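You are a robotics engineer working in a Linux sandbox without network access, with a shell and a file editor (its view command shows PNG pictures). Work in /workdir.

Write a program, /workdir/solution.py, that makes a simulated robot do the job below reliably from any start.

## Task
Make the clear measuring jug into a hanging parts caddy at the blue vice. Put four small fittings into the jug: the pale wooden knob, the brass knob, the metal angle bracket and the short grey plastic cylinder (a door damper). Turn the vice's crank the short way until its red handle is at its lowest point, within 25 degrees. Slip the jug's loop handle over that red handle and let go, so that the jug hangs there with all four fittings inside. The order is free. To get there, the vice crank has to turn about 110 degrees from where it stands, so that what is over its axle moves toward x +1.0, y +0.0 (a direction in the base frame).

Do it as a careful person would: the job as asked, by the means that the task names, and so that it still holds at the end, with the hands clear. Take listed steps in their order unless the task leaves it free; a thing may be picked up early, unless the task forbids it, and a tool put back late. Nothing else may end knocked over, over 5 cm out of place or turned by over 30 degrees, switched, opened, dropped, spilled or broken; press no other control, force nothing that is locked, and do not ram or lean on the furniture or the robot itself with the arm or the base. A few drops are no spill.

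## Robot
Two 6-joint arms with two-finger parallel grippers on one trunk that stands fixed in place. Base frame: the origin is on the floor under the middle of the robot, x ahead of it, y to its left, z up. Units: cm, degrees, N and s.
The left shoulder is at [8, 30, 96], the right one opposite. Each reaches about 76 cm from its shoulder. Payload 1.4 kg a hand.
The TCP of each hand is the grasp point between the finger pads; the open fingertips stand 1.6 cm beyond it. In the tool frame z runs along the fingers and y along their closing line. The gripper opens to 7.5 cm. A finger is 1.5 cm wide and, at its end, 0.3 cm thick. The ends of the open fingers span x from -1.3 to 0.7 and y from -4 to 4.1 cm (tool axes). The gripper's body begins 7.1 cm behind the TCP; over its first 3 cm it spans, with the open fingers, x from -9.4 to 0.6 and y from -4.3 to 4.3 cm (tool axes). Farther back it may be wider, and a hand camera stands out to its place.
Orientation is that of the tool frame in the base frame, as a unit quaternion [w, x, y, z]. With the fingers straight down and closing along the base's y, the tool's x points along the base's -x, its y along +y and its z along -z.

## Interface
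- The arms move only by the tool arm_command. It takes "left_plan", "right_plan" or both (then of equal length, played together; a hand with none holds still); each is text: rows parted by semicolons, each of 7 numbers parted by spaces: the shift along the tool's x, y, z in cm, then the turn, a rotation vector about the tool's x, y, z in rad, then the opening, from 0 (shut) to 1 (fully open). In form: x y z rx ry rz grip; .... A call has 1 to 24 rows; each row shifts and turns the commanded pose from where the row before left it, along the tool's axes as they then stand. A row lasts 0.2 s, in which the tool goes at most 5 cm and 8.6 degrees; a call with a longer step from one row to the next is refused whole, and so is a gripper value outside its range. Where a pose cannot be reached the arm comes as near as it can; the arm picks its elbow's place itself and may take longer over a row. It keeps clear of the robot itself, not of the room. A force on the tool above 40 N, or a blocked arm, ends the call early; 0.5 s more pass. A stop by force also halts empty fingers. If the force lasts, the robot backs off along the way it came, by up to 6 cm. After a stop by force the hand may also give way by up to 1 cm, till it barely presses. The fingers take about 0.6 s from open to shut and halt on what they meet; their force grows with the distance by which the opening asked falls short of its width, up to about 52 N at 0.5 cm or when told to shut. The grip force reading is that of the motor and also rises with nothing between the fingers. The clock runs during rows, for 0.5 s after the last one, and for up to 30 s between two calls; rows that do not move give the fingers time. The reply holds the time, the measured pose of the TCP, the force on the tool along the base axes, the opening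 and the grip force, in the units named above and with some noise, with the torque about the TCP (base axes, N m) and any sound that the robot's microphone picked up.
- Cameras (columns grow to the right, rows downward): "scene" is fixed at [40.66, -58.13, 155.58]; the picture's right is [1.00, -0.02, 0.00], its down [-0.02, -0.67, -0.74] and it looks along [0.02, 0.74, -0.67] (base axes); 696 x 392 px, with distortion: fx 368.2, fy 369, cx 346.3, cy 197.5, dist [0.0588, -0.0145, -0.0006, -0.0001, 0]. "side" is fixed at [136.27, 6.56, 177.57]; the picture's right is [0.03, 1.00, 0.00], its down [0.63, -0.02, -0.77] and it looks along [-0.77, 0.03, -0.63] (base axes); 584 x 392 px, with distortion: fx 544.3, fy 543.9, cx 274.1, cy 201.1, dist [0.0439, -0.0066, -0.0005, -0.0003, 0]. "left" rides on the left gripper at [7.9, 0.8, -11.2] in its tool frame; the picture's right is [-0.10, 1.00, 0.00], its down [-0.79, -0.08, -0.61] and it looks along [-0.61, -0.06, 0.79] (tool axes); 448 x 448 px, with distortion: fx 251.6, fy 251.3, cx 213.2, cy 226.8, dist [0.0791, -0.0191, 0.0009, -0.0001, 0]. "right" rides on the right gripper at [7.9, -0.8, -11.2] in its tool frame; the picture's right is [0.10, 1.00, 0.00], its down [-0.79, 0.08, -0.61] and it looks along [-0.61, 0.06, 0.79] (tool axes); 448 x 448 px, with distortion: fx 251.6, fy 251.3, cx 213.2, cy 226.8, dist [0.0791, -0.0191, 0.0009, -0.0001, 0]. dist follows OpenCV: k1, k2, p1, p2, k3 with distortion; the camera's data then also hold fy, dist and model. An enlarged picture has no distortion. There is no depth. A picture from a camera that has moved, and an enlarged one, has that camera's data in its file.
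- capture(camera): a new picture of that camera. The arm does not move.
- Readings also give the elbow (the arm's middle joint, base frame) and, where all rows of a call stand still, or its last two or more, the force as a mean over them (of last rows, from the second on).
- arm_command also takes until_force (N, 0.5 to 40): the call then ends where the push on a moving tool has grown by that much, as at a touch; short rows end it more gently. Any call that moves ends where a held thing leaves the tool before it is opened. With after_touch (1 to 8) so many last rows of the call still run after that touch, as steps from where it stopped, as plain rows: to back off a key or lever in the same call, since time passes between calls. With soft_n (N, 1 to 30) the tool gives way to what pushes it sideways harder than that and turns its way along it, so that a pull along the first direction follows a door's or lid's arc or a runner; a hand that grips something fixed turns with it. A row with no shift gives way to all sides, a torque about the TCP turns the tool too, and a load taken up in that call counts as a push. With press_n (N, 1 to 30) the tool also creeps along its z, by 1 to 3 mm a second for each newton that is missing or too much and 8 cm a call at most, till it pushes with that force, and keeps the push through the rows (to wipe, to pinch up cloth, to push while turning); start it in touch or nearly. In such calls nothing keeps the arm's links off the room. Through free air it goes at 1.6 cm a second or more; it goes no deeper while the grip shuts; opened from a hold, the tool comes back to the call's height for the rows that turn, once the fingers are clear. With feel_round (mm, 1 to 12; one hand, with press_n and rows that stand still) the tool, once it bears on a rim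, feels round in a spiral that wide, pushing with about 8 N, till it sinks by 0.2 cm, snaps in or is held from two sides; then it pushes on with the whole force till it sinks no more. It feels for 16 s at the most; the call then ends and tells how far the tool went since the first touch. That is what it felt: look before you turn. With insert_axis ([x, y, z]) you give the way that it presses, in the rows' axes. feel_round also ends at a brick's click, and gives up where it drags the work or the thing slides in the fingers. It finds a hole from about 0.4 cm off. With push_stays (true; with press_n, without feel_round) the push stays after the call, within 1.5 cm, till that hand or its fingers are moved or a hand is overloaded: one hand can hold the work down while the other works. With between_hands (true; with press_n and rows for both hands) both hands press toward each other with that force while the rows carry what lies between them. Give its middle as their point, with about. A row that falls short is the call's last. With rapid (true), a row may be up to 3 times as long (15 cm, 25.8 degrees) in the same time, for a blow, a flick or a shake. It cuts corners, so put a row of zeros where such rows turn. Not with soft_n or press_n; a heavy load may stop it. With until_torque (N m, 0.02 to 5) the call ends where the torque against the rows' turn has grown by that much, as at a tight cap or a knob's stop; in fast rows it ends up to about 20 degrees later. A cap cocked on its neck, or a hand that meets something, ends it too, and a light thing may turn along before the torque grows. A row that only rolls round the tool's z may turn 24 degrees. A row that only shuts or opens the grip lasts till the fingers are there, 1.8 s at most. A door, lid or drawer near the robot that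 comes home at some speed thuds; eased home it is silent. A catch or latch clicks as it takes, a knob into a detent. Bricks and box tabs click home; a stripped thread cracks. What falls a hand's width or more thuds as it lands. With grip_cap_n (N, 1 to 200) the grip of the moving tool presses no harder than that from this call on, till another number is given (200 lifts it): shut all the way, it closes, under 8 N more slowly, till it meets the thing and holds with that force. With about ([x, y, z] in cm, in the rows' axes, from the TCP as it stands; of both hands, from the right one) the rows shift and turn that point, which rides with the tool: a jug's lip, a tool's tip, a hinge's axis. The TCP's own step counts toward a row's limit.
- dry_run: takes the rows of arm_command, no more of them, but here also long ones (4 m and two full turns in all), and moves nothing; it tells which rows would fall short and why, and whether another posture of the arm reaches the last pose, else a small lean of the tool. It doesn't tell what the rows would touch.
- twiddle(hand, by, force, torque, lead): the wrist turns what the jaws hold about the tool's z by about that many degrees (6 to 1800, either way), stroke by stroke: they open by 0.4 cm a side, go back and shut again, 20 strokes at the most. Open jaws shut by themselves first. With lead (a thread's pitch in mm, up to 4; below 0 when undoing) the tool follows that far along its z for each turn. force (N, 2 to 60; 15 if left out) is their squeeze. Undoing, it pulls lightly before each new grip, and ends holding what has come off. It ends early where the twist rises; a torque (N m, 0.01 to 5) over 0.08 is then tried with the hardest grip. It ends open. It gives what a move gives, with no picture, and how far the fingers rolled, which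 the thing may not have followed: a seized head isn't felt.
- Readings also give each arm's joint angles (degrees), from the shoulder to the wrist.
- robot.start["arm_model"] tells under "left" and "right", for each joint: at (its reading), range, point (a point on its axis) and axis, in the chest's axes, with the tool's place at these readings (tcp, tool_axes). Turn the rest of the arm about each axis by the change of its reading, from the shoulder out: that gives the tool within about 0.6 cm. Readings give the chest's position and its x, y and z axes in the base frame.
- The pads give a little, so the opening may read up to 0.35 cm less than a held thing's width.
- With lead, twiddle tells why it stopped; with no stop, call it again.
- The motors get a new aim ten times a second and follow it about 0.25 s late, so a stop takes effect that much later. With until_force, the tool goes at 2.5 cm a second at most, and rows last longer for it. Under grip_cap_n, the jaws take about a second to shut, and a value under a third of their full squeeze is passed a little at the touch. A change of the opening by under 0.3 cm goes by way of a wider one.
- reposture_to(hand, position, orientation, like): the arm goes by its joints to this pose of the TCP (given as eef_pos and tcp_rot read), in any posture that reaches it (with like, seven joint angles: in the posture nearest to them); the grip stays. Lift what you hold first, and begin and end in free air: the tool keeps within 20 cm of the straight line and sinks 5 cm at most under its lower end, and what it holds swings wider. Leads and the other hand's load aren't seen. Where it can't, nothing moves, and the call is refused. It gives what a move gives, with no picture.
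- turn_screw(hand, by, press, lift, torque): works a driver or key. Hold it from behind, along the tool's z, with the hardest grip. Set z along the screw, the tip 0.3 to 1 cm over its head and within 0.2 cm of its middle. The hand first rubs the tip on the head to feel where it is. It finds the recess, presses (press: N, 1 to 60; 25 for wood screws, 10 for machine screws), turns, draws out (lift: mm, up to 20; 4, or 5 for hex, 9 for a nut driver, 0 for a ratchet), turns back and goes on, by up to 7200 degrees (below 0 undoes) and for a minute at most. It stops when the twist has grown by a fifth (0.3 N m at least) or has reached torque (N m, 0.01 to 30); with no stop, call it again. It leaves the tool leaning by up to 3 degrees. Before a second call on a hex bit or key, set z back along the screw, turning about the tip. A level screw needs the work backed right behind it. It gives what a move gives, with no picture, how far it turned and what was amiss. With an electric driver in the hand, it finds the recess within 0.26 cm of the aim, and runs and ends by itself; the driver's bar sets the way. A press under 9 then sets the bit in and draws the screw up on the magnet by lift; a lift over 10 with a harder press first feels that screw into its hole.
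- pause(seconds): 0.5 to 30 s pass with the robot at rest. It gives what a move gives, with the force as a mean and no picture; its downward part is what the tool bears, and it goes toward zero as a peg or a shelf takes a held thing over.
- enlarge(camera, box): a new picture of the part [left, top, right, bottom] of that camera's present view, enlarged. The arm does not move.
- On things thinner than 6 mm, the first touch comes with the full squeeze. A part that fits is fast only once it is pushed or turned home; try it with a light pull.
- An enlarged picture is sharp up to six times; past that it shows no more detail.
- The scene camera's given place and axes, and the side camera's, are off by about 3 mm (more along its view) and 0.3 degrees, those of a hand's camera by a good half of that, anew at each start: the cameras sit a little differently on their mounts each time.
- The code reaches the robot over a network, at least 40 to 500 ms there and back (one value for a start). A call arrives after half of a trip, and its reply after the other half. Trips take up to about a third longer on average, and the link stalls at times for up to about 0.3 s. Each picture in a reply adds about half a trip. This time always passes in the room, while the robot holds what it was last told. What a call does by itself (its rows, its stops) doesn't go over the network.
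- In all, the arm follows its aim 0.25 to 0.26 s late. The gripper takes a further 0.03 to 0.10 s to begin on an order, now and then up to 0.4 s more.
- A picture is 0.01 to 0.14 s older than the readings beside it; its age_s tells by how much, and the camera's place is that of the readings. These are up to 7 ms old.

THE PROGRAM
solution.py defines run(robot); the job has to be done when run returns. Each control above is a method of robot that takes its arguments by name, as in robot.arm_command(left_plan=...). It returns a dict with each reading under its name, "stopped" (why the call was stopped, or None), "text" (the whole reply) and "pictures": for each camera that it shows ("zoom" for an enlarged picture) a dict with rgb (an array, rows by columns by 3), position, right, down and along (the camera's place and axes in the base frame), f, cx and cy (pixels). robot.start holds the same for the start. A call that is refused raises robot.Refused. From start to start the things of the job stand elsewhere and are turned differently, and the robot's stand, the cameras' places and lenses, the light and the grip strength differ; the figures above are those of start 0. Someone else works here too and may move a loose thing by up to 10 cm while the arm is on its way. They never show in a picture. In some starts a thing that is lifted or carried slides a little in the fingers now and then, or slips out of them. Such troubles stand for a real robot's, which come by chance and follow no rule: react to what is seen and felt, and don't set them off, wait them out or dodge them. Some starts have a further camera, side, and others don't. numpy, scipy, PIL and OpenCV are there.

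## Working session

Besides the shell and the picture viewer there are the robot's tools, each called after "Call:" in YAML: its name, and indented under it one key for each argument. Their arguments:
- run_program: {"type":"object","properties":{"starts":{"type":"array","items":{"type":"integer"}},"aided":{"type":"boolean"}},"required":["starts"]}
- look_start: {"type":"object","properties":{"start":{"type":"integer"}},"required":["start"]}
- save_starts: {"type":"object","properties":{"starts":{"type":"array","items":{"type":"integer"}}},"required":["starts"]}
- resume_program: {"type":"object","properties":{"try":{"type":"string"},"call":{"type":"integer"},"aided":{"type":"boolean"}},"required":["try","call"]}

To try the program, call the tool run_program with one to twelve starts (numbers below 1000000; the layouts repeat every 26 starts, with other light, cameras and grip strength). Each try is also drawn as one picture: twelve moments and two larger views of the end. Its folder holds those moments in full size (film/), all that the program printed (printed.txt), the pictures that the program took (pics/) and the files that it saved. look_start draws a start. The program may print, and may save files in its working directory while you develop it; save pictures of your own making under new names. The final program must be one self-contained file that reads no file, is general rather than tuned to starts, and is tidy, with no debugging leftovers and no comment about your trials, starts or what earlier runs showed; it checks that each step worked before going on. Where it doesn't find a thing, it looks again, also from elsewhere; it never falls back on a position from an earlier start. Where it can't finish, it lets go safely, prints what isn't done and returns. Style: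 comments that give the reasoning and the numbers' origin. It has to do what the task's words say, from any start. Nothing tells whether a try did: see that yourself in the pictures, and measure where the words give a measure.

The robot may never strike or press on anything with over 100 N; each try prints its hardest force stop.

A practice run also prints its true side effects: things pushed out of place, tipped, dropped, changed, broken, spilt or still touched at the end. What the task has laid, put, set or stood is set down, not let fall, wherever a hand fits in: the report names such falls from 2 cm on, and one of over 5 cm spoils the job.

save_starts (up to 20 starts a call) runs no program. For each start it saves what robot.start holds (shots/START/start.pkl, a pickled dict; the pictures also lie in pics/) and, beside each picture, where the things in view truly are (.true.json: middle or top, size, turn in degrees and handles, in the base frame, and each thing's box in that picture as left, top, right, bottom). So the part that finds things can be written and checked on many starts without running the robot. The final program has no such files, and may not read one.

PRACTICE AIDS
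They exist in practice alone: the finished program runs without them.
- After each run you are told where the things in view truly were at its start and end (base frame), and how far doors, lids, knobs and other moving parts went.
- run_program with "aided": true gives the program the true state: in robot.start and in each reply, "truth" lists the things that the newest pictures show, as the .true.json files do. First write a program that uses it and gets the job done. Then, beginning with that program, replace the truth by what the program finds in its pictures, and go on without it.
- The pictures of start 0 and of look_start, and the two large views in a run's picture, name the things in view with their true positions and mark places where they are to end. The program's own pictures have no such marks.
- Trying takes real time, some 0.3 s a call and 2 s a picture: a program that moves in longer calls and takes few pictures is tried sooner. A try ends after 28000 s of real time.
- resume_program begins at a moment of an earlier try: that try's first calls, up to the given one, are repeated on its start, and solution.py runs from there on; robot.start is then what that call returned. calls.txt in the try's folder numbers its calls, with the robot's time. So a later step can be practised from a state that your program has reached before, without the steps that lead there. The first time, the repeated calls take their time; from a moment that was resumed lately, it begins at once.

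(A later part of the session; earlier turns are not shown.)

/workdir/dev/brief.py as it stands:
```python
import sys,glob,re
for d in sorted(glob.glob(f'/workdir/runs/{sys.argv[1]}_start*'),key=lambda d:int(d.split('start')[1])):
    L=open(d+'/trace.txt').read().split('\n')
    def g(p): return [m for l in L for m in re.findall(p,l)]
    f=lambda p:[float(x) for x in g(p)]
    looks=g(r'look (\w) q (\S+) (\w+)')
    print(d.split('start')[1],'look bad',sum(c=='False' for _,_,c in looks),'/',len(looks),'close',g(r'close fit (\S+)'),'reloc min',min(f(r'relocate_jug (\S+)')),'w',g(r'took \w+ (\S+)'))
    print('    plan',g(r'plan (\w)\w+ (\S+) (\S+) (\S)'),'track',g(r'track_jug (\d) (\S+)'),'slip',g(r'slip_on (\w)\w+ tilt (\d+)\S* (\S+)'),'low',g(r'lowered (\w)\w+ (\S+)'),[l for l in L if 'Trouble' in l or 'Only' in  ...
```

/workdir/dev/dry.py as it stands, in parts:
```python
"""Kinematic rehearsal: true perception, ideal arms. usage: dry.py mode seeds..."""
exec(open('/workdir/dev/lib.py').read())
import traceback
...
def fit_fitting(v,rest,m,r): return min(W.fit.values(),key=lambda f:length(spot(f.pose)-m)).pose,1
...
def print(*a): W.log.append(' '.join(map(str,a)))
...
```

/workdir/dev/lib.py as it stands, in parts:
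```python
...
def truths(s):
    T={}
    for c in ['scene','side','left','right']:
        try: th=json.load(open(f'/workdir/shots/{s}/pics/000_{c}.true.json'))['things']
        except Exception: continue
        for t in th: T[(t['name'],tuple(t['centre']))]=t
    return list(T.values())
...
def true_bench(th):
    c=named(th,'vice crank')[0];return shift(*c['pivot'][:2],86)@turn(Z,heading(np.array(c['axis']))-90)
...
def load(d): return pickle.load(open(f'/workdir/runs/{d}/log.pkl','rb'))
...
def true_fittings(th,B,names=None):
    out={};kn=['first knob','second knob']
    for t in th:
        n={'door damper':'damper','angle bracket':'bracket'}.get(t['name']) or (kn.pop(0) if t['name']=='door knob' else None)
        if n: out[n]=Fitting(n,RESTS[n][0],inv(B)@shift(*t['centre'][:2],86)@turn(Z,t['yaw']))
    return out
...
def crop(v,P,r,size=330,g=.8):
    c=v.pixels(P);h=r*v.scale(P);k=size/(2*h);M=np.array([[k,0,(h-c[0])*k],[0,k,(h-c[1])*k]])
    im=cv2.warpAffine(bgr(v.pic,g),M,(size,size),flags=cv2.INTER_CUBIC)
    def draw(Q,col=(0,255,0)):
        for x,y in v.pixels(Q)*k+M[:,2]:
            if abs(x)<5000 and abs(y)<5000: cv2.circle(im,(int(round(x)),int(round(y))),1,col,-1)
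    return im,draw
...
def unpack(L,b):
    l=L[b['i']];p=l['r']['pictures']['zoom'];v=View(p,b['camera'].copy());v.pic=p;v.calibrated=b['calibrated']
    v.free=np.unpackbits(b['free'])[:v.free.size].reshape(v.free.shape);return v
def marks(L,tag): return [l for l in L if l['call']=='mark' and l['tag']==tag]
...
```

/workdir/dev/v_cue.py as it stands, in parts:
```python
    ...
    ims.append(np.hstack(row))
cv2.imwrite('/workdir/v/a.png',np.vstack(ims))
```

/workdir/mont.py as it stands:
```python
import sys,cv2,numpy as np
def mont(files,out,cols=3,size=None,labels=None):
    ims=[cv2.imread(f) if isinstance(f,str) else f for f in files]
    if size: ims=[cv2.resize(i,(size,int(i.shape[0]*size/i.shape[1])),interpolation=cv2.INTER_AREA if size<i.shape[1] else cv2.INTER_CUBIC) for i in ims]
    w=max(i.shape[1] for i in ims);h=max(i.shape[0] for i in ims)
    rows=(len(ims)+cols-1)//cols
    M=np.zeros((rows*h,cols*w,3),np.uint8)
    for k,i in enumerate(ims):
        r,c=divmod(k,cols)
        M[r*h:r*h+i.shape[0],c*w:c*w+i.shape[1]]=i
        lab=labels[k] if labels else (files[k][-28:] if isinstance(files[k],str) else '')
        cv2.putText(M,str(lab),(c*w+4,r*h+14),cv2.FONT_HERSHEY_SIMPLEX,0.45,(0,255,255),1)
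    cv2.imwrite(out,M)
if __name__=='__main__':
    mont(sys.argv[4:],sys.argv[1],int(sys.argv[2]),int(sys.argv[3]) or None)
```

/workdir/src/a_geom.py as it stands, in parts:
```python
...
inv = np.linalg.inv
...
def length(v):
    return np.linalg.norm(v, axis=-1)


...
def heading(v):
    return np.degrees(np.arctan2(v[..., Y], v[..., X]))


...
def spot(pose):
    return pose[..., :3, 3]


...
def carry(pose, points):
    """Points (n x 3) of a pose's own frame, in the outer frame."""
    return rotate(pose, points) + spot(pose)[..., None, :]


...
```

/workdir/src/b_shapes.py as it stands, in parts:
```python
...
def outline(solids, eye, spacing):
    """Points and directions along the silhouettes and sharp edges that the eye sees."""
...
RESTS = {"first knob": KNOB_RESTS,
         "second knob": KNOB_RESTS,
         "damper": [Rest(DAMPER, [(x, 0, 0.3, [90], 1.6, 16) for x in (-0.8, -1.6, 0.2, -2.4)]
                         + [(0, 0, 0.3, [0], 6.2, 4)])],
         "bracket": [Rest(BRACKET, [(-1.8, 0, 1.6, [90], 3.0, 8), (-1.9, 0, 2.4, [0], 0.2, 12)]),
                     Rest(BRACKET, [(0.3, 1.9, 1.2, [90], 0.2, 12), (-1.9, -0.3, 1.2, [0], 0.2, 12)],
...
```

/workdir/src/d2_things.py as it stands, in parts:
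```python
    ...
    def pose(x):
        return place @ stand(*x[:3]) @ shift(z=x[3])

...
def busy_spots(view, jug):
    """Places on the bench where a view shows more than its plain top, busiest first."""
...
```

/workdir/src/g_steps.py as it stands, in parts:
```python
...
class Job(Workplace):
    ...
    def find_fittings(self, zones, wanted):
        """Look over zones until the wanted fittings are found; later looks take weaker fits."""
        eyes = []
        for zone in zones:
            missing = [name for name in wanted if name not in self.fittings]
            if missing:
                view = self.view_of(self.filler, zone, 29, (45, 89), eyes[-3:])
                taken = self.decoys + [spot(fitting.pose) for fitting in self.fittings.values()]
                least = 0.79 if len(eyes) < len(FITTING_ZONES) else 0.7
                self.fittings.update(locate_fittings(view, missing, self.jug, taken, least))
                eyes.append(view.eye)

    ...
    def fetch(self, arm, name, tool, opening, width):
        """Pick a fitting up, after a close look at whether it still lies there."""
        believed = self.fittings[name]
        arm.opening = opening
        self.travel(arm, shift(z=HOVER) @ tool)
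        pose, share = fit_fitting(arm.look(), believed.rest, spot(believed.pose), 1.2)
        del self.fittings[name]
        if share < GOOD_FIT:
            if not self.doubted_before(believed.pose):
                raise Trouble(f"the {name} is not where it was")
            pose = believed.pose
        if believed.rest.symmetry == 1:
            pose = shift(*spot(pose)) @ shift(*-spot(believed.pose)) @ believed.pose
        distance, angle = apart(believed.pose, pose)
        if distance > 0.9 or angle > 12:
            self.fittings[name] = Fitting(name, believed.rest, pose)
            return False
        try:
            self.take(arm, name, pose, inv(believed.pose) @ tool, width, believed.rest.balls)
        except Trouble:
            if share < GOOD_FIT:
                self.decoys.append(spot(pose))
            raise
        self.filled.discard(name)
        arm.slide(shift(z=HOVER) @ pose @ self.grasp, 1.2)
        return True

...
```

Call:
run_program:
  starts: [26,28,29,30,31,32,33,35,36,37,40,43]
  aided: true

```text
start 26: the program ran to its end; ended at 331 s after 172 calls; force stops 0; side effects: none; picture: runs/014_start26/film.png
truly, at the start (base frame, cm): door knob middle [43.5, 0.8, 87.3], turned -16.0 degrees; measuring jug middle [55.4, 37.0, 93.2], turned -50.0 degrees; angle bracket middle [45.1, 9.2, 88.0], turned -166.0 degrees; door damper middle [43.9, 14.6, 86.7], turned -180.0 degrees; door knob middle [42.7, 18.6, 87.3], turned 93.0 degrees; vice crank middle [57.4, -10.1, 91.7], turned to 70.0 degrees (shut -900.0, open 1350.0); vice jaw middle [56.0, -1.1, 95.4], slid to 0.16 (shut -2.0, open 3.0)
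truly, at the end (base frame, cm): door knob middle [56.6, -10.8, 70.1], turned -110.0 degrees; measuring jug middle [55.5, -11.5, 77.4], turned -10.0 degrees; angle bracket middle [55.1, -13.4, 71.3], turned -95.0 degrees; door damper middle [58.7, -10.8, 71.9], turned -99.0 degrees; door knob middle [58.7, -14.3, 72.8], turned 142.0 degrees; vice crank middle [56.1, -10.1, 89.7], turned to 175.3 degrees (shut -900.0, open 1350.0)
truly, parts that move: vice crank turns from -900 (shut) to 1350 (open) degrees: 70 at the start, 70 to 175.9 on the way, 175.3 at the end; vice jaw slides from -20 (shut) to 30 (open) mm: 1.6 at the start, 1.6 to 3.9 on the way, 3.9 at the end; handle drawer slides from 0 (shut) to 400 (open) mm: 0 at the start, 0 to 0 on the way, 0 at the end; borer switch slides from 0 (shut) to 14 (open) mm: 0 at the start, 0 to 0 on the way, 0 at the end
331 Done.

start 28: the program ran to its end; ended at 418 s after 189 calls; force stops 0; side effects: none; picture: runs/014_start28/film.png
truly, at the start (base frame, cm): door knob middle [47.8, 7.0, 87.3], turned 4.0 degrees; measuring jug middle [60.1, 40.2, 93.2], turned 26.0 degrees; angle bracket middle [47.9, 14.6, 88.0], turned -43.0 degrees; door damper middle [48.3, 24.7, 86.7], turned -118.0 degrees; door knob middle [56.1, 25.8, 87.3], turned 170.0 degrees; vice crank middle [62.4, -5.1, 91.7], turned to 70.0 degrees (shut -900.0, open 1350.0); vice jaw middle [61.0, 3.9, 95.4], slid to 0.16 (shut -2.0, open 3.0)
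truly, at the end (base frame, cm): door knob middle [61.7, -7.8, 70.1], turned 149.0 degrees; measuring jug middle [60.5, -7.1, 77.4], turned 3.0 degrees; angle bracket middle [63.5, -9.3, 73.3], turned -35.0 degrees; door damper middle [63.9, -5.7, 71.8], turned 132.0 degrees; door knob middle [61.2, -6.4, 70.6], turned 120.0 degrees; vice crank middle [61.0, -5.1, 89.7], turned to 178.7 degrees (shut -900.0, open 1350.0)
truly, parts that move: vice crank turns from -900 (shut) to 1350 (open) degrees: 70 at the start, 70 to 180 on the way, 178.7 at the end; vice jaw slides from -20 (shut) to 30 (open) mm: 1.6 at the start, 1.6 to 4 on the way, 4 at the end; handle drawer slides from 0 (shut) to 400 (open) mm: 0 at the start, 0 to 0 on the way, 0 at the end; borer switch slides from 0 (shut) to 14 (open) mm: 0 at the start, 0 to 0 on the way, 0 at the end; edging drawer slides from 0 (shut) to 400 (open) mm: 0 at the start, 0 to 0 on the way, 0 at the end
300 Trouble: the left arm stopped: stopped in row 8 (left hand): the held thing left the tool; the commanded pose is now the measured one
418 Done.

start 29: the program ran to its end; ended at 425 s after 210 calls; force stops 0; side effects: none; picture: runs/014_start29/film.png
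truly, at the start (base frame, cm): door knob middle [46.0, 3.5, 87.3], turned 73.0 degrees; measuring jug middle [57.3, 27.8, 93.2], turned -115.0 degrees; angle bracket middle [42.9, 9.6, 88.0], turned -29.0 degrees; door damper middle [43.9, 15.3, 86.7], turned -180.0 degrees; door knob middle [43.5, 20.1, 87.3], turned 90.0 degrees; vice crank middle [57.4, -10.1, 91.7], turned to 70.0 degrees (shut -900.0, open 1350.0); vice jaw middle [56.0, -1.1, 95.4], slid to 0.16 (shut -2.0, open 3.0)
truly, at the end (base frame, cm): door knob middle [59.4, -9.4, 72.6], turned 136.0 degrees; measuring jug middle [56.0, -12.1, 77.5], turned -5.0 degrees; angle bracket middle [58.0, -14.2, 73.8], turned 141.0 degrees; door damper middle [57.6, -12.6, 70.2], turned -95.0 degrees; door knob middle [58.9, -11.5, 72.3], turned -101.0 degrees; vice crank middle [56.2, -10.1, 89.7], turned to 170.8 degrees (shut -900.0, open 1350.0)
truly, parts that move: vice crank turns from -900 (shut) to 1350 (open) degrees: 70 at the start, 70 to 170.9 on the way, 170.8 at the end; vice jaw slides from -20 (shut) to 30 (open) mm: 1.6 at the start, 1.6 to 3.8 on the way, 3.8 at the end; handle drawer slides from 0 (shut) to 400 (open) mm: 0 at the start, 0 to 0 on the way, 0 at the end; borer switch slides from 0 (shut) to 14 (open) mm: 0 at the start, 0 to 0 on the way, 0 at the end
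425 Done.

start 30: the program ran to its end; ended at 334 s after 163 calls; force stops 0; side effects: none; picture: runs/014_start30/film.png
truly, at the start (base frame, cm): door knob middle [41.8, 39.7, 87.3], turned -34.0 degrees; measuring jug middle [44.8, 71.2, 93.2], turned 22.0 degrees; angle bracket middle [39.0, 55.5, 88.0], turned -4.0 degrees; door damper middle [38.4, 47.4, 86.7], turned -112.0 degrees; door knob middle [48.5, 58.3, 87.3], turned 76.0 degrees; vice crank middle [52.4, 24.9, 91.7], turned to 70.0 degrees (shut -900.0, open 1350.0); vice jaw middle [51.0, 33.9, 95.4], slid to 0.16 (shut -2.0, open 3.0)
truly, at the end (base frame, cm): door knob middle [52.2, 26.2, 71.7], turned -50.0 degrees; measuring jug middle [50.3, 23.1, 77.4], turned 9.0 degrees; angle bracket middle [51.4, 22.8, 70.5], turned 143.0 degrees; door damper middle [53.9, 22.1, 72.0], turned -105.0 degrees; door knob middle [51.6, 22.8, 70.4], turned -168.0 degrees; vice crank middle [51.1, 24.9, 89.7], turned to 177.4 degrees (shut -900.0, open 1350.0); vice jaw middle [51.0, 34.1, 95.4], slid to 0.39 (shut -2.0, open 3.0)
truly, parts that move: vice crank turns from -900 (shut) to 1350 (open) degrees: 70 at the start, 70 to 177.6 on the way, 177.4 at the end; vice jaw slides from -20 (shut) to 30 (open) mm: 1.6 at the start, 1.6 to 3.9 on the way, 3.9 at the end; handle drawer slides from 0 (shut) to 400 (open) mm: 0 at the start, 0 to 0 on the way, 0 at the end; borer switch slides from 0 (shut) to 14 (open) mm: 0 at the start, 0 to 0 on the way, 0 at the end; edging drawer slides from 0 (shut) to 400 (open) mm: 0 at the start, 0 to 0 on the way, 0 at the end
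334 Done.

start 31: the program ran to its end; ended at 428 s after 216 calls; force stops 0; side effects: none; picture: runs/014_start31/film.png
truly, at the start (base frame, cm): door knob middle [49.6, 6.0, 87.3], turned 90.0 degrees; measuring jug middle [65.3, 33.5, 93.2], turned 15.0 degrees; angle bracket middle [51.3, 12.1, 88.0], turned 73.0 degrees; door damper middle [50.0, 16.7, 86.7], turned -180.0 degrees; door knob middle [49.6, 21.5, 87.3], turned 90.0 degrees; vice crank middle [62.4, -5.1, 91.7], turned to 70.0 degrees (shut -900.0, open 1350.0); vice jaw middle [61.0, 3.9, 95.4], slid to 0.16 (shut -2.0, open 3.0)
truly, at the end (base frame, cm): door knob middle [61.5, -9.1, 70.8], turned -88.0 degrees; measuring jug middle [60.1, -7.2, 77.4], turned 1.0 degrees; angle bracket middle [63.2, -8.1, 73.6], turned 86.0 degrees; door damper middle [62.5, -6.9, 71.3], turned 149.0 degrees; door knob middle [62.7, -4.1, 71.7], turned 139.0 degrees; vice crank middle [61.0, -5.1, 89.7], turned to 178.3 degrees (shut -900.0, open 1350.0)
truly, parts that move: vice crank turns from -900 (shut) to 1350 (open) degrees: 70 at the start, 70 to 178.3 on the way, 178.3 at the end; vice jaw slides from -20 (shut) to 30 (open) mm: 1.6 at the start, 1.6 to 4 on the way, 4 at the end; handle drawer slides from 0 (shut) to 400 (open) mm: 0 at the start, 0 to 0 on the way, 0 at the end; borer switch slides from 0 (shut) to 14 (open) mm: 0 at the start, 0 to 0 on the way, 0 at the end
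195 Trouble: the bracket is not where it was
428 Done.

start 32: the program ran to its end; ended at 436 s after 210 calls; force stops 0; side effects: none; picture: runs/014_start32/film.png
truly, at the start (base frame, cm): door knob middle [41.5, 35.9, 87.3], turned 57.0 degrees; measuring jug middle [52.9, 65.9, 93.2], turned -139.0 degrees; angle bracket middle [39.0, 46.4, 88.0], turned 90.0 degrees; door damper middle [40.1, 51.9, 86.7], turned 178.0 degrees; door knob middle [38.5, 56.4, 87.3], turned 90.0 degrees; vice crank middle [52.4, 24.9, 91.7], turned to 70.0 degrees (shut -900.0, open 1350.0); vice jaw middle [51.0, 33.9, 95.4], slid to 0.16 (shut -2.0, open 3.0)
truly, at the end (base frame, cm): door knob middle [51.1, 21.4, 71.5], turned -121.0 degrees; measuring jug middle [49.8, 23.6, 77.4], turned -4.0 degrees; angle bracket middle [52.9, 24.9, 71.1], turned 71.0 degrees; door damper middle [52.0, 24.6, 70.9], turned 58.0 degrees; door knob middle [53.2, 20.8, 72.6], turned -84.0 degrees; vice crank middle [50.9, 24.9, 89.7], turned to 183.3 degrees (shut -900.0, open 1350.0); vice jaw middle [51.0, 34.1, 95.4], slid to 0.41 (shut -2.0, open 3.0)
truly, parts that move: vice crank turns from -900 (shut) to 1350 (open) degrees: 70 at the start, 70 to 183.5 on the way, 183.3 at the end; vice jaw slides from -20 (shut) to 30 (open) mm: 1.6 at the start, 1.6 to 4.1 on the way, 4.1 at the end; handle drawer slides from 0 (shut) to 400 (open) mm: 0 at the start, 0 to 0 on the way, 0 at the end; borer switch slides from 0 (shut) to 14 (open) mm: 0 at the start, 0 to 0 on the way, 0 at the end
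436 Done.

start 33: the program ran to its end; ended at 405 s after 190 calls; force stops 0; side effects: none; picture: runs/014_start33/film.png
truly, at the start (base frame, cm): door knob middle [44.9, 1.0, 87.3], turned 90.0 degrees; measuring jug middle [52.4, 31.7, 93.2], turned -123.0 degrees; angle bracket middle [43.6, 6.7, 88.0], turned -133.0 degrees; door damper middle [45.3, 11.7, 86.7], turned -180.0 degrees; door knob middle [45.6, 17.8, 87.3], turned 7.0 degrees; vice crank middle [57.4, -10.1, 91.7], turned to 70.0 degrees (shut -900.0, open 1350.0); vice jaw middle [56.0, -1.1, 95.4], slid to 0.16 (shut -2.0, open 3.0)
truly, at the end (base frame, cm): door knob middle [58.2, -15.3, 72.2], turned -62.0 degrees; measuring jug middle [55.7, -12.2, 77.4], turned -8.0 degrees; angle bracket middle [57.9, -15.8, 72.5], turned -77.0 degrees; door damper middle [58.3, -13.2, 71.4], turned 40.0 degrees; door knob middle [57.3, -11.2, 70.5], turned 178.0 degrees; vice crank middle [56.1, -10.1, 89.7], turned to 175.8 degrees (shut -900.0, open 1350.0)
truly, parts that move: vice crank turns from -900 (shut) to 1350 (open) degrees: 70 at the start, 70 to 176 on the way, 175.8 at the end; vice jaw slides from -20 (shut) to 30 (open) mm: 1.6 at the start, 1.6 to 3.9 on the way, 3.9 at the end; handle drawer slides from 0 (shut) to 400 (open) mm: 0 at the start, 0 to 0 on the way, 0 at the end; borer switch slides from 0 (shut) to 14 (open) mm: 0 at the start, 0 to 0 on the way, 0 at the end
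405 Done.

start 35: the program ran to its end; ended at 420 s after 213 calls; force stops 0; side effects: none; picture: runs/014_start35/film.png
truly, at the start (base frame, cm): door knob middle [41.9, 1.9, 87.3], turned 139.0 degrees; measuring jug middle [49.7, 39.9, 93.2], turned -59.0 degrees; angle bracket middle [45.7, 11.2, 88.0], turned 160.0 degrees; door damper middle [43.9, 15.7, 86.7], turned -180.0 degrees; door knob middle [48.9, 21.8, 87.3], turned 66.0 degrees; vice crank middle [57.4, -10.1, 91.7], turned to 70.0 degrees (shut -900.0, open 1350.0); vice jaw middle [56.0, -1.1, 95.4], slid to 0.16 (shut -2.0, open 3.0); bar handle middle [65.3, 17.0, 69.5], turned 33.0 degrees
truly, at the end (base frame, cm): door knob middle [57.0, -11.8, 70.5], turned -42.0 degrees; measuring jug middle [55.5, -12.4, 77.4], turned 2.0 degrees; angle bracket middle [55.6, -14.5, 72.5], turned -68.0 degrees; door damper middle [58.5, -13.7, 71.4], turned -133.0 degrees; door knob middle [57.7, -10.2, 71.5], turned -120.0 degrees; vice crank middle [56.0, -10.1, 89.7], turned to 179.1 degrees (shut -900.0, open 1350.0)
truly, parts that move: vice crank turns from -900 (shut) to 1350 (open) degrees: 70 at the start, 70 to 179.1 on the way, 179.1 at the end; vice jaw slides from -20 (shut) to 30 (open) mm: 1.6 at the start, 1.6 to 4 on the way, 4 at the end; handle drawer slides from 0 (shut) to 400 (open) mm: 0 at the start, 0 to 0 on the way, 0 at the end; borer switch slides from 0 (shut) to 14 (open) mm: 0 at the start, 0 to 0 on the way, 0 at the end; edging drawer slides from 0 (shut) to 400 (open) mm: 0 at the start, 0 to 0 on the way, 0 at the end
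81 Trouble: the left arm stopped: stopped in row 11 (left hand): the held thing left the tool; the commanded pose is now the measured one
420 Done.

start 36: the program ran to its end; ended at 409 s after 219 calls; force stops 0; side effects: none; picture: runs/014_start36/film.png
truly, at the start (base frame, cm): door knob middle [46.8, 11.9, 87.3], turned 74.0 degrees; measuring jug middle [58.6, 39.7, 93.2], turned -73.0 degrees; angle bracket middle [50.3, 17.8, 88.0], turned 40.0 degrees; door damper middle [48.9, 22.5, 86.7], turned -180.0 degrees; door knob middle [58.2, 25.9, 87.3], turned -57.0 degrees; vice crank middle [62.4, -5.1, 91.7], turned to 70.0 degrees (shut -900.0, open 1350.0); vice jaw middle [61.0, 3.9, 95.4], slid to 0.16 (shut -2.0, open 3.0)
truly, at the end (base frame, cm): door knob middle [64.4, -4.3, 73.4], turned -108.0 degrees; measuring jug middle [60.5, -7.2, 77.4], turned 2.0 degrees; angle bracket middle [64.1, -7.4, 74.1], turned -180.0 degrees; door damper middle [63.3, -6.8, 71.2], turned -90.0 degrees; door knob middle [61.8, -7.3, 70.3], turned 117.0 degrees; vice crank middle [61.0, -5.1, 89.7], turned to 178.7 degrees (shut -900.0, open 1350.0)
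truly, parts that move: vice crank turns from -900 (shut) to 1350 (open) degrees: 70 at the start, 70 to 178.9 on the way, 178.7 at the end; vice jaw slides from -20 (shut) to 30 (open) mm: 1.6 at the start, 1.6 to 4 on the way, 4 at the end; handle drawer slides from 0 (shut) to 400 (open) mm: 0 at the start, 0 to 0 on the way, 0 at the end; borer switch slides from 0 (shut) to 14 (open) mm: 0 at the start, 0 to 0 on the way, 0 at the end; edging drawer slides from 0 (shut) to 400 (open) mm: 0 at the start, 0 to 0 on the way, 0 at the end
409 Done.

start 37: the program ran to its end; ended at 418 s after 212 calls; force stops 0; side effects: none; picture: runs/014_start37/film.png
truly, at the start (base frame, cm): door knob middle [51.1, -4.5, 87.3], turned 167.0 degrees; measuring jug middle [59.5, 28.2, 93.2], turned 162.0 degrees; angle bracket middle [49.0, 5.5, 88.0], turned 90.0 degrees; door damper middle [54.8, 15.7, 86.7], turned -174.0 degrees; door knob middle [48.1, 10.5, 87.3], turned -178.0 degrees; vice crank middle [62.4, -15.1, 91.7], turned to 70.0 degrees (shut -900.0, open 1350.0); vice jaw middle [61.0, -6.1, 95.4], slid to 0.16 (shut -2.0, open 3.0); bar handle middle [70.3, 12.0, 69.5], turned 33.0 degrees
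truly, at the end (base frame, cm): door knob middle [61.9, -19.5, 70.7], turned 163.0 degrees; measuring jug middle [60.6, -17.1, 77.4], turned -8.0 degrees; angle bracket middle [62.5, -15.8, 71.7], turned -65.0 degrees; door damper middle [63.1, -15.6, 70.9], turned 48.0 degrees; door knob middle [62.9, -17.1, 72.6], turned 3.0 degrees; vice crank middle [61.1, -15.1, 89.7], turned to 175.6 degrees (shut -900.0, open 1350.0)
truly, parts that move: vice crank turns from -900 (shut) to 1350 (open) degrees: 70 at the start, 70 to 175.7 on the way, 175.6 at the end; vice jaw slides from -20 (shut) to 30 (open) mm: 1.6 at the start, 1.6 to 3.9 on the way, 3.9 at the end; handle drawer slides from 0 (shut) to 400 (open) mm: 0 at the start, 0 to 0 on the way, 0 at the end; borer switch slides from 0 (shut) to 14 (open) mm: 0 at the start, 0 to 0 on the way, 0 at the end; edging drawer slides from 0 (shut) to 400 (open) mm: 0 at the start, 0 to 0 on the way, 0 at the end
155 Trouble: the bracket is not where it was
418 Done.

start 40: the program ran to its end; ended at 417 s after 187 calls; force stops 0; side effects: none; picture: runs/014_start40/film.png
truly, at the start (base frame, cm): door knob middle [50.6, 8.1, 87.3], turned 1.0 degrees; measuring jug middle [61.1, 38.2, 93.2], turned -4.0 degrees; angle bracket middle [49.5, 14.0, 88.0], turned -97.0 degrees; door damper middle [48.9, 19.7, 86.7], turned -180.0 degrees; door knob middle [48.5, 23.6, 87.3], turned -172.0 degrees; vice crank middle [62.4, -5.1, 91.7], turned to 70.0 degrees (shut -900.0, open 1350.0); vice jaw middle [61.0, 3.9, 95.4], slid to 0.16 (shut -2.0, open 3.0); bar handle middle [70.3, 22.0, 69.5], turned 33.0 degrees
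truly, at the end (base frame, cm): door knob middle [64.0, -7.9, 72.8], turned -26.0 degrees; measuring jug middle [60.7, -6.8, 77.4], turned -1.0 degrees; angle bracket middle [63.7, -9.1, 73.4], turned -27.0 degrees; door damper middle [62.3, -7.3, 71.7], turned -89.0 degrees; door knob middle [62.1, -6.0, 70.5], turned -103.0 degrees; vice crank middle [61.1, -5.1, 89.7], turned to 175.2 degrees (shut -900.0, open 1350.0)
truly, parts that move: vice crank turns from -900 (shut) to 1350 (open) degrees: 70 at the start, 70 to 175.7 on the way, 175.2 at the end; vice jaw slides from -20 (shut) to 30 (open) mm: 1.6 at the start, 1.6 to 3.9 on the way, 3.9 at the end; handle drawer slides from 0 (shut) to 400 (open) mm: 0 at the start, 0 to 0 on the way, 0 at the end; borer switch slides from 0 (shut) to 14 (open) mm: 0 at the start, 0 to 0 on the way, 0 at the end
417 Done.

start 43: the program ran to its end; ended at 366 s after 182 calls; force stops 0; side effects: none; picture: runs/014_start43/film.png
truly, at the start (base frame, cm): door knob middle [50.2, 8.6, 87.3], turned 112.0 degrees; measuring jug middle [66.7, 36.9, 93.2], turned -3.0 degrees; angle bracket middle [49.0, 14.0, 88.0], turned 90.0 degrees; door damper middle [48.9, 19.2, 86.7], turned -180.0 degrees; door knob middle [48.5, 24.0, 87.3], turned 90.0 degrees; vice crank middle [62.4, -5.1, 91.7], turned to 70.0 degrees (shut -900.0, open 1350.0); vice jaw middle [61.0, 3.9, 95.4], slid to 0.16 (shut -2.0, open 3.0)
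truly, at the end (base frame, cm): door knob middle [62.9, -4.3, 70.9], turned 167.0 degrees; measuring jug middle [61.0, -6.9, 77.4], turned -1.0 degrees; angle bracket middle [62.9, -4.0, 71.3], turned 166.0 degrees; door damper middle [63.2, -7.2, 71.7], turned 168.0 degrees; door knob middle [62.8, -8.8, 70.9], turned -124.0 degrees; vice crank middle [61.2, -5.1, 89.7], turned to 172.5 degrees (shut -900.0, open 1350.0)
truly, parts that move: vice crank turns from -900 (shut) to 1350 (open) degrees: 70 at the start, 70 to 173.1 on the way, 172.5 at the end; vice jaw slides from -20 (shut) to 30 (open) mm: 1.6 at the start, 1.6 to 3.8 on the way, 3.8 at the end; handle drawer slides from 0 (shut) to 400 (open) mm: 0 at the start, 0 to 0 on the way, 0 at the end; borer switch slides from 0 (shut) to 14 (open) mm: 0 at the start, 0 to 0 on the way, 0 at the end
365 Done.
```

```bash
cd /workdir; python3 dev/brief.py 014 | tr -d "'" | cut -c1-300; for k in 28 35; do echo "== $k"; grep -v " look\|nudge\| crank " runs/014_start$k/trace.txt | cut -c1-170; done; for k in 31 37; do grep -B3 -A3 Trouble runs/014_start$k/trace.txt; done
```

```text
26 look bad 4 / 18 close [0.87, 0.83, 0.95, 0.78] reloc min 0.66 w [1.25, 1.25, 1.48, 0.16, 0.49]
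    plan [(l, -88, 40, N)] track [(3, 0.66), (3, 0.62), (3, 0.62)] slip [(T, 50, 0.49)] low [(T, -0.06)] []
28 look bad 5 / 21 close [0.86, 0.92, 0.92, 0.91] reloc min 0.78 w [1.26, 1.50, 1.27, 2.89, 0.51, 0.36]
    plan [(l, -103, 40, N), (l, -133, 40, N)] track [(3, 0.70), (3, 0.67), (3, 0.75), (3, 0.76)] slip [(T, 50, 0.33)] low [(T, 0.02)] [300 Trouble: the left arm stopped: stopped in row 8 (left hand): the held thing left the tool; the commanded pose is now the measured one]
29 look bad 3 / 21 close [0.90, 0.95, 0.95, 0.79] reloc min 0.68 w [1.27, 1.49, 2.89, 1.24, 0.41, 0.43]
    plan [(l, -152, 40, [), (l, -103, 40, N)] track [(3, 0.39), (3, 0.61), (3, 0.70), (3, 0.72)] slip [(T, 50, 0.43)] low [(T, -0.08)] []
30 look bad 5 / 18 close [0.99, 0.92, 0.94, 0.70] reloc min 0.79 w [1.50, 1.28, 2.87, 1.22, 0.58]
    plan [(l, -73, 40, N)] track [(3, 0.55), (3, 0.55), (3, 0.62)] slip [(T, 40, 0.58)] low [(T, -0.11)] []
31 look bad 4 / 29 close [0.85, 0.85, 0.66, 0.45, 0.77, 0.97] reloc min 0.54 w [1.29, 1.29, 0.15, 1.48, 0.57]
    plan [(l, -100, 50, N)] track [(3, 0.57), (3, 0.62), (3, 0.66)] slip [(T, 45, 0.57)] low [(T, -0.01)] [195 Trouble: the bracket is not where it was]
32 look bad 8 / 22 close [0.89, 0.91, 0.86, 0.77] reloc min 0.65 w [1.27, 1.50, 2.92, 1.24, 0.69, 0.43, 0.34]
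    plan [(l, 65, 50, [), (l, -152, 40, [), (l, -62, 30, N)] track [(1, 0.65), (1, 0.60), (2, 0.69)] slip [(T, 50, 0.34)] low [(T, -0.11)] []
33 look bad 4 / 20 close [0.89, 0.86, 0.83, 0.97] reloc min 0.57 w [1.26, 1.26, 0.14, 1.46, 0.35, 0.40]
    plan [(l, -152, 40, [), (l, -103, 40, N)] track [(3, 0.60), (3, 0.61), (3, 0.69)] slip [(T, 50, 0.37)] low [(T, -0.03)] []
35 look bad 7 / 23 close [0.84, 0.78, 0.89, 0.90, 0.68] reloc min 0.76 w [1.25, 1.29, 1.49, 2.90, 0.40, 1.25, 0.53]
    plan [(l, 133, 40, [), (l, -118, 40, N)] track [(3, 0.61), (3, 0.68), (3, 0.69)] slip [(T, 50, 0.43)] low [(T, -0.09)] [ 81 Trouble: the left arm stopped: stopped in row 11 (left hand): the held thing left the tool; the commanded pose is now the measured one]
36 look bad 4 / 20 close [0.87, 0.96, 0.96, 0.87] reloc min 0.62 w [1.29, 1.50, 2.92, 1.27, 0.41, 0.41]
    plan [(l, -58, 40, [), (l, -103, 40, N)] track [(3, 0.57), (3, 0.59), (3, 0.61)] slip [(T, 50, 0.41)] low [(T, -0.09)] []
37 look bad 4 / 23 close [0.90, 0.66, 0.23, 0.82, 0.96] reloc min 0.68 w [1.29, 1.29, 2.89, 1.48, 0.52, 0.44]
    plan [(l, 125, 50, [), (l, -130, 50, N)] track [(3, 0.60), (3, 0.65), (3, 0.66), (3, 0.65)] slip [(T, 35, 0.44)] low [(T, -0.03)] [155 Trouble: the bracket is not where it was]
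40 look bad 4 / 18 close [0.86, 0.84, 0.95, 0.72] reloc min 0.7 w [1.27, 1.25, 1.48, 2.83, 0.50]
    plan [(l, -118, 40, N)] track [(2, 0.80), (2, 0.71), (3, 0.59)] slip [(T, 50, 0.50)] low [(T, -0.04)] []
43 look bad 4 / 18 close [0.86, 0.82, 0.79, 0.95] reloc min 0.54 w [1.25, 1.25, 2.89, 1.48, 0.59]
    plan [(l, -100, 50, N)] track [(3, 0.58), (2, 0.78), (3, 0.66)] slip [(T, 45, 0.51)] low [(T, -0.04)] []
== 28
  9 bench err [ 0.19  0.1  -0.31  0.    0.   -0.02]
 60 locate_jug [ 0.93  1.   30.21  6.53] True (array([-2.3, 41.6]), 26) err [-0.1 -0.1  0.   0.   0.  -0.2]
 65 fittings fir0 0.94 [-13.2   8.9] dam0 0.93 [-12.7  26.7] bra0 0.88 [-13.1  16.5] sec0 0.85 [-4.9 27.7]
 75 close fit 0.86 [ 0.04 -0.02]
 85 took left 1.26 mass -0.03
 98 relocate_jug 0.78 [0.65 0.22] err [ 0.6  0.   0.   0.   0.  -0. ]
111 PUT IN first knob
120 close fit 0.92 [ 0.03 -0.01]
133 took left 1.50 mass 0.06
146 relocate_jug 0.87 [0.48 0.19] err [ 0.8 -0.4  0.   0.   0.  -0.2]
160 PUT IN damper
168 close fit 0.92 [-0.05  0.11]
180 took left 1.27 mass 0.03
191 relocate_jug 0.84 [0.18 0.04] err [ 0.7 -0.2  0.   0.   0.  -0.2]
204 PUT IN second knob
211 close fit 0.91 [-0.07 -0.02]
226 took left 2.89 mass -0.02
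237 relocate_jug 0.83 [0.33 0.33] err [ 0.4 -0.4  0.   0.   0.   0.1]
252 PUT IN bracket
257 fittings
266 fittings
266 plan left -103 40 None
279 relocate_jug 0.89 [0.13 1.07] err [ 0.5 -0.3  0.   0.   0.   1.1]
295 took left 0.51 mass 0.24
300 STOP stopped in row 8 (left hand): the held thing left the tool; the commanded pose is now the measured one
300 Trouble: the left arm stopped: stopped in row 8 (left hand): the held thing left the tool; the commanded pose is now the measured one
306 locate_jug [ 0.9   0.92 11.98  2.91] True (array([ 0.6, 31.1]), -6) err [ 0.2 -0.2  0.   0.   0.  -0.4]
306 plan left -133 40 None
314 relocate_jug 0.85 [0.2  1.47] err [ 0.3 -0.4  0.   0.   0.   1.1]
326 took left 0.36 mass 0.31
346 brought 0.33 mass 0.33 [-0.02  0.02 -0.2   0.32  0.65 -0.09]
352 track_jug 3 0.70 [ -0.1  -1.8   0.1  -0.8  -3.5 -10. ] err [ 0.1 -0.8 -0.1 12.9 -0.2  0.6]
358 brought 0.33 mass 0.29 [ 0.37 -0.25  0.08  0.06  0.11  0.09]
359 track_jug 3 0.67 [ 0.2  0.4 -0.2  0.6 -0.1  0.9] err [ 0.1 -0.2  0.1 -0.3  0.3  0.2]
378 track_jug 3 0.75 [-0.1 -0.3  0.2 -0.5  0.1 -0.6] err [ 0.1 -0.2  0.1 -0.7 -0.1 -0.5]
378 slip_on True tilt 50.00 0.33
388 lowered True 0.02
398 track_jug 3 0.76 [ 0.1 -0.   0.1  1.4 -1.1  1.9] err [-0.  -0.2  0.1 -1.6 -0.3 -0.6]
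418 Done.
real s 909
== 35
  8 bench err [-0.09 -0.09  0.63  0.    0.   -0.07]
 52 locate_jug [  0.9    1.    36.75 -12.9 ] True (array([-6.9, 48.2]), -59) err [ 0.2  0.   0.   0.   0.  -0.3]
 57 fittings dam0 1.00 [-12.1  22.6] fir0 0.98 [-7.1 28.7] bra0 0.94 [-10.3  18.1] sec0 0.87 [-14.1   8.8]
 65 close fit 0.84 [-0.    0.12]
 75 took left 1.25 mass 0.04
 81 STOP stopped in row 11 (left hand): the held thing left the tool; the commanded pose is now the measured one
 81 Trouble: the left arm stopped: stopped in row 11 (left hand): the held thing left the tool; the commanded pose is now the measured one
 84 fittings fir1 0.79 [-2.7 38.6]
 92 close fit 0.78 [-0.    0.04]
107 took left 1.29 mass -0.05
120 relocate_jug 0.87 [0.2  0.07] err [-0.   0.1  0.   0.   0.  -0.3]
130 PUT IN second knob
137 close fit 0.89 [ 0.01 -0.01]
150 took left 1.49 mass -0.01
161 relocate_jug 0.78 [0.22 0.55] err [ 0.   0.2  0.   0.   0.  -0.9]
172 PUT IN damper
180 close fit 0.90 [-0.06  0.01]
190 took left 2.90 mass -0.05
202 relocate_jug 0.83 [0.03 0.39] err [ 0.   0.1  0.   0.   0.  -0.5]
212 PUT IN bracket
212 plan left 133 40 [-10.46  56.84   0.  ]
217 relocate_jug 0.76 [0.27 0.22] err [ 0.1  0.   0.   0.   0.  -0.7]
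228 took left 0.40 mass 0.24
234 brought 0.40 mass 0.21 [-0.04 -0.06  0.24  0.35 -0.29 -0.56]
243 set down [-10.46  56.84   0.  ]
247 locate_jug [ 0.92  0.48 15.06  8.98] False (array([-10.5,  56.7]), 52) err [-0.1 -0.2  0.   0.   0.   0.1]
257 locate_jug [ 0.73  1.   31.31 -4.97] True (array([-10.5,  56.7]), 52) err [ 0.  -0.2  0.   0.   0.  -0.2]
265 close fit 0.68 [0.   0.33]
276 took left 1.25 mass -0.05
286 relocate_jug 0.85 [0.28 0.26] err [0.2 0.  0.  0.  0.  0. ]
297 PUT IN first knob
303 fittings
310 fittings
310 plan left -118 40 None
325 relocate_jug 0.94 [0.16 0.17] err [ 0.2 -0.   0.   0.   0.  -0.1]
337 took left 0.53 mass 0.26
357 brought 0.43 mass 0.24 [-1.13  0.44 -0.26  0.42  0.64 -0.98]
362 track_jug 3 0.61 [-0.1 -0.9 -1.  -0.1  0.1 -4.2] err [ 0.  -0.6  0.   7.7  0.5  1.2]
385 track_jug 3 0.68 [ 0.1  0.1  0.  -0.2  0.6  0.3] err [ 0.1 -0.2  0.1  0.7  0.9  0.8]
385 slip_on True tilt 50.00 0.43
394 lowered True -0.09
404 track_jug 3 0.69 [-0.  -0.2  0.1 -3.3 -0.9  1.7] err [-0.1 -0.   0.1 -5.3 -0.1  0.1]
420 Done.
real s 869
184 close fit 0.66 [-0.6   0.02]
195  look l q 0.63 True moved 0.02 0.10 eye [-17.   4.  17.]
195 close fit 0.45 [-0.3  1. ]
195 Trouble: the bracket is not where it was
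199  look l q 0.76 True moved 0.04 0.05 eye [-26.  24.  30.]
199 fittings
208  look l q 0.76 True moved 0.03 0.18 eye [-21.  43.  31.]
147 PUT IN second knob
155  look l q 0.83 True moved 0.10 0.09 eye [-12.  28.  15.]
155 close fit 0.23 [ 0.55 -1.34]
155 Trouble: the bracket is not where it was
160  look l q 0.84 True moved 0.01 0.06 eye [-33.  23.  27.]
160 fittings bra0 0.88 [-11.7  14.4]
167  look l q 0.81 True moved 0.05 0.04 eye [-11.  26.  15.]
```

```bash
cd /workdir && grep -v "nudge\| crank " runs/014_start31/trace.txt | sed -n 8,45p | cut -c1-150; cat > /tmp/a.py <<'E'
exec(open('/workdir/dev/lib.py').read())
ims=[]
for d in sorted(glob.glob('/workdir/runs/01[34]_*')):
    d=os.path.basename(d);L=load(d)
    for m in marks(L,'fit_fitting'):
        if m['result'][1]<0.73:
            v=unpack(L,m['views'][0]);n,i=m['rest'];rest=RESTS[n][i];P=m['result'][0]
            im,draw=crop(v,m['middle']+[0,0,1],5,300);draw(carry(P,outline(rest.solids,spot(inv(P)@v.camera),.25)[0]))
            cv2.putText(im,f"{d[4:]} {m['t']:.0f} {m['result'][1]:.2f}",(3,14),0,.5,(0,255,255));ims.append(im)
while len(ims)%5: ims.append(ims[0]*0)
cv2.imwrite('/workdir/v/a.png',np.vstack([np.hstack(ims[i:i+5]) for i in range(0,len(ims),5)]))
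E
python3 /tmp/a.py
```

```text
 60  look l q 0.75 True moved 0.33 0.46 eye [-24.  13.  35.]
 60 fittings dam0 0.93 [-11.   18.7] fir0 0.92 [-11.4  23.5] sec0 0.87 [-11.4   8. ]
 69  look l q 0.66 True moved 0.13 0.18 eye [-23.  33.  32.]
 69 fittings
 75  look l q 0.79 True moved 0.19 0.11 eye [-8. 24. 27.]
 75 fittings
 82  look l q 0.62 True moved 0.08 0.05 eye [-18.  48.  29.]
 82 fittings
 92  look l q 0.81 True moved 0.07 0.03 eye [-1. 31. 29.]
 92 fittings
 99  look l q 0.74 True moved 0.09 0.09 eye [-33.  22.  30.]
 99 fittings bra1 0.72 [-8.8 13.7]
108  look l q 0.86 True moved 0.06 0.08 eye [-16.  33.  17.]
108 close fit 0.85 [ 0.01 -0.05]
117 took left 1.29 mass 0.08
125  look l q 0.82 True moved 0.06 0.05 eye [-13.  41.  22.]
125 relocate_jug 0.54 [0.2  0.31] err [ 0.1 -0.2  0.   0.   0.   0.1]
137 PUT IN first knob
144  look l q 0.72 True moved 0.09 0.10 eye [-12.  20.  17.]
144 close fit 0.85 [-0.01 -0.03]
152 took left 1.29 mass 0.03
164  look l q -1 False moved 0.01 0.00 eye [-13.  34.  20.]
164 relocate_jug 0.69 [0.56 0.18] err [ 0.1 -0.5  0.   0.   0.  -0.8]
176 PUT IN second knob
184  look l q 0.70 True moved 0.06 0.02 eye [-8. 26. 17.]
184 close fit 0.66 [-0.6   0.02]
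195  look l q 0.63 True moved 0.02 0.10 eye [-17.   4.  17.]
195 close fit 0.45 [-0.3  1. ]
195 Trouble: the bracket is not where it was
199  look l q 0.76 True moved 0.04 0.05 eye [-26.  24.  30.]
199 fittings
208  look l q 0.76 True moved 0.03 0.18 eye [-21.  43.  31.]
208 fittings
214  look l q 0.76 True moved 0.02 0.02 eye [-13.  19.  32.]
214 fittings bra0 0.85 [-9.7 14.1]
222  look l q 0.75 True moved 0.09 0.03 eye [-24.  18.  12.]
222 close fit 0.77 [ 0.1  -0.12]
235 took left 0.15 mass 0.05
```

View /workdir/v/a.png

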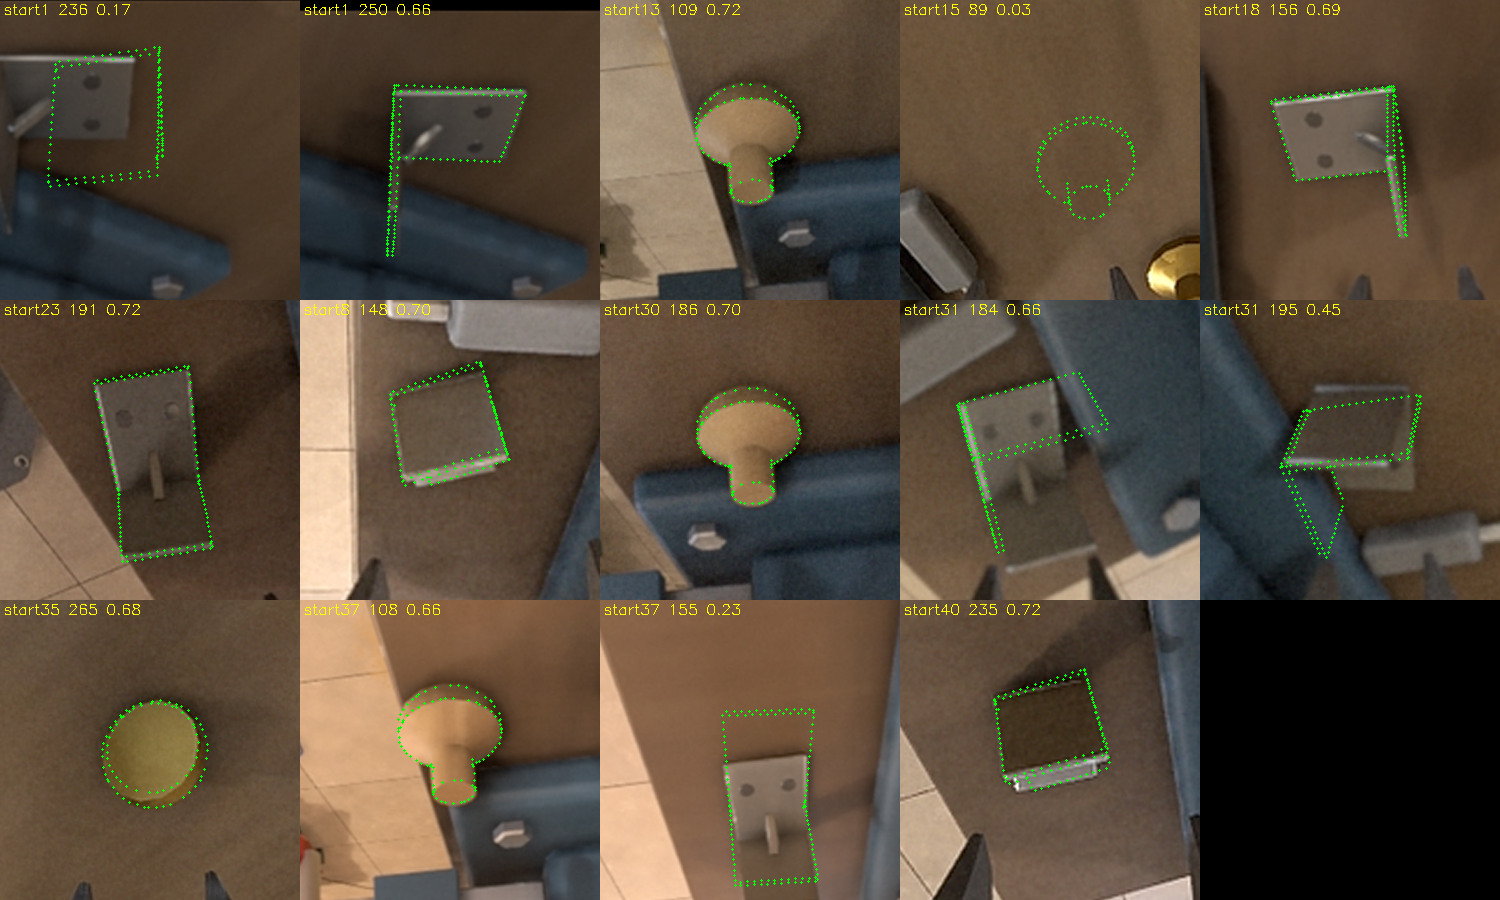

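```bash
cd /workdir && cat > /tmp/a.py <<'E'
exec(open('/workdir/dev/lib.py').read())
ims=[]
d='014_start31';L=load(d);th=truths(31);B=true_bench(th);F=true_fittings(th,B)['bracket'];print(spot(F.pose),heading(F.pose[:3,0]))
for m in marks(L,'locate_fittings'):
    if 'bracket' in m['wanted'] and m['t']<220:
        v=unpack(L,m['views'][0]);sp=busy_spots(v,m['jug']);near=min([length((s-spot(F.pose))[:2]) for s in sp]+[99])
        out=[]
        for rest in RESTS['bracket']:
            P,q=fit_fitting(v,rest,spot(F.pose),2.4);out.append((q,P,rest))
        q,P,rest=out[0]
        print(m['t'],'spot off %.1f'%near,[round(o[0],2) for o in out],spot(P)-spot(F.pose),heading(P[:3,0]))
        im,draw=crop(v,spot(F.pose)+[0,0,1],5,300);im0=im.copy();draw(carry(P,outline(rest.solids,spot(inv(P)@v.camera),.25)[0]))
        cv2.putText(im,f"{m['t']:.0f} {q:.2f}",(3,14),0,.5,(0,255,255));ims.append(im)
while len(ims)%5: ims.append(ims[0]*0)
cv2.imwrite('/workdir/v/a.png',np.vstack([np.hstack(ims[i:i+5]) for i in range(0,len(ims),5)]))
E
python3 /tmp/a.py
```

```text
[-9.7 14.3  0. ] 73.0
60.4 spot off 1.8 [0.69, 0.48, 0.59] [ 0.06 -0.11  0.  ] 77.01406433956446
69.0 spot off 1.5 [0.76, 0.56, 0.58] [-0.04 -0.23  0.  ] 73.29273142929122
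74.8 spot off 1.8 [0.59, 0.54, 0.51] [0.15 1.74 0.  ] 179.48420882365025
82.1 spot off 11.2 [np.float64(0.0), np.float64(0.0), np.float64(0.0)] [-2.4 -2.4  0. ] 0.0
92.0 spot off 10.7 [np.float64(0.23), np.float64(0.0), np.float64(0.29)] [-0.08 -2.41  0.  ] -170.4209735029166
99.1 spot off 1.5 [0.76, 0.57, np.float64(0.61)] [-0.09 -0.21  0.  ] 71.29194515399602
199.4 spot off 1.5 [0.73, 0.44, np.float64(0.57)] [-0.05 -0.26  0.  ] 70.6543449086597
207.8 spot off 1.5 [0.72, 0.4, np.float64(0.53)] [0.05 0.1  0.  ] 69.76362633475291
214.2 spot off 1.8 [0.86, 0.63, 0.58] [-0.04 -0.23  0.  ] 72.0078919849793
```

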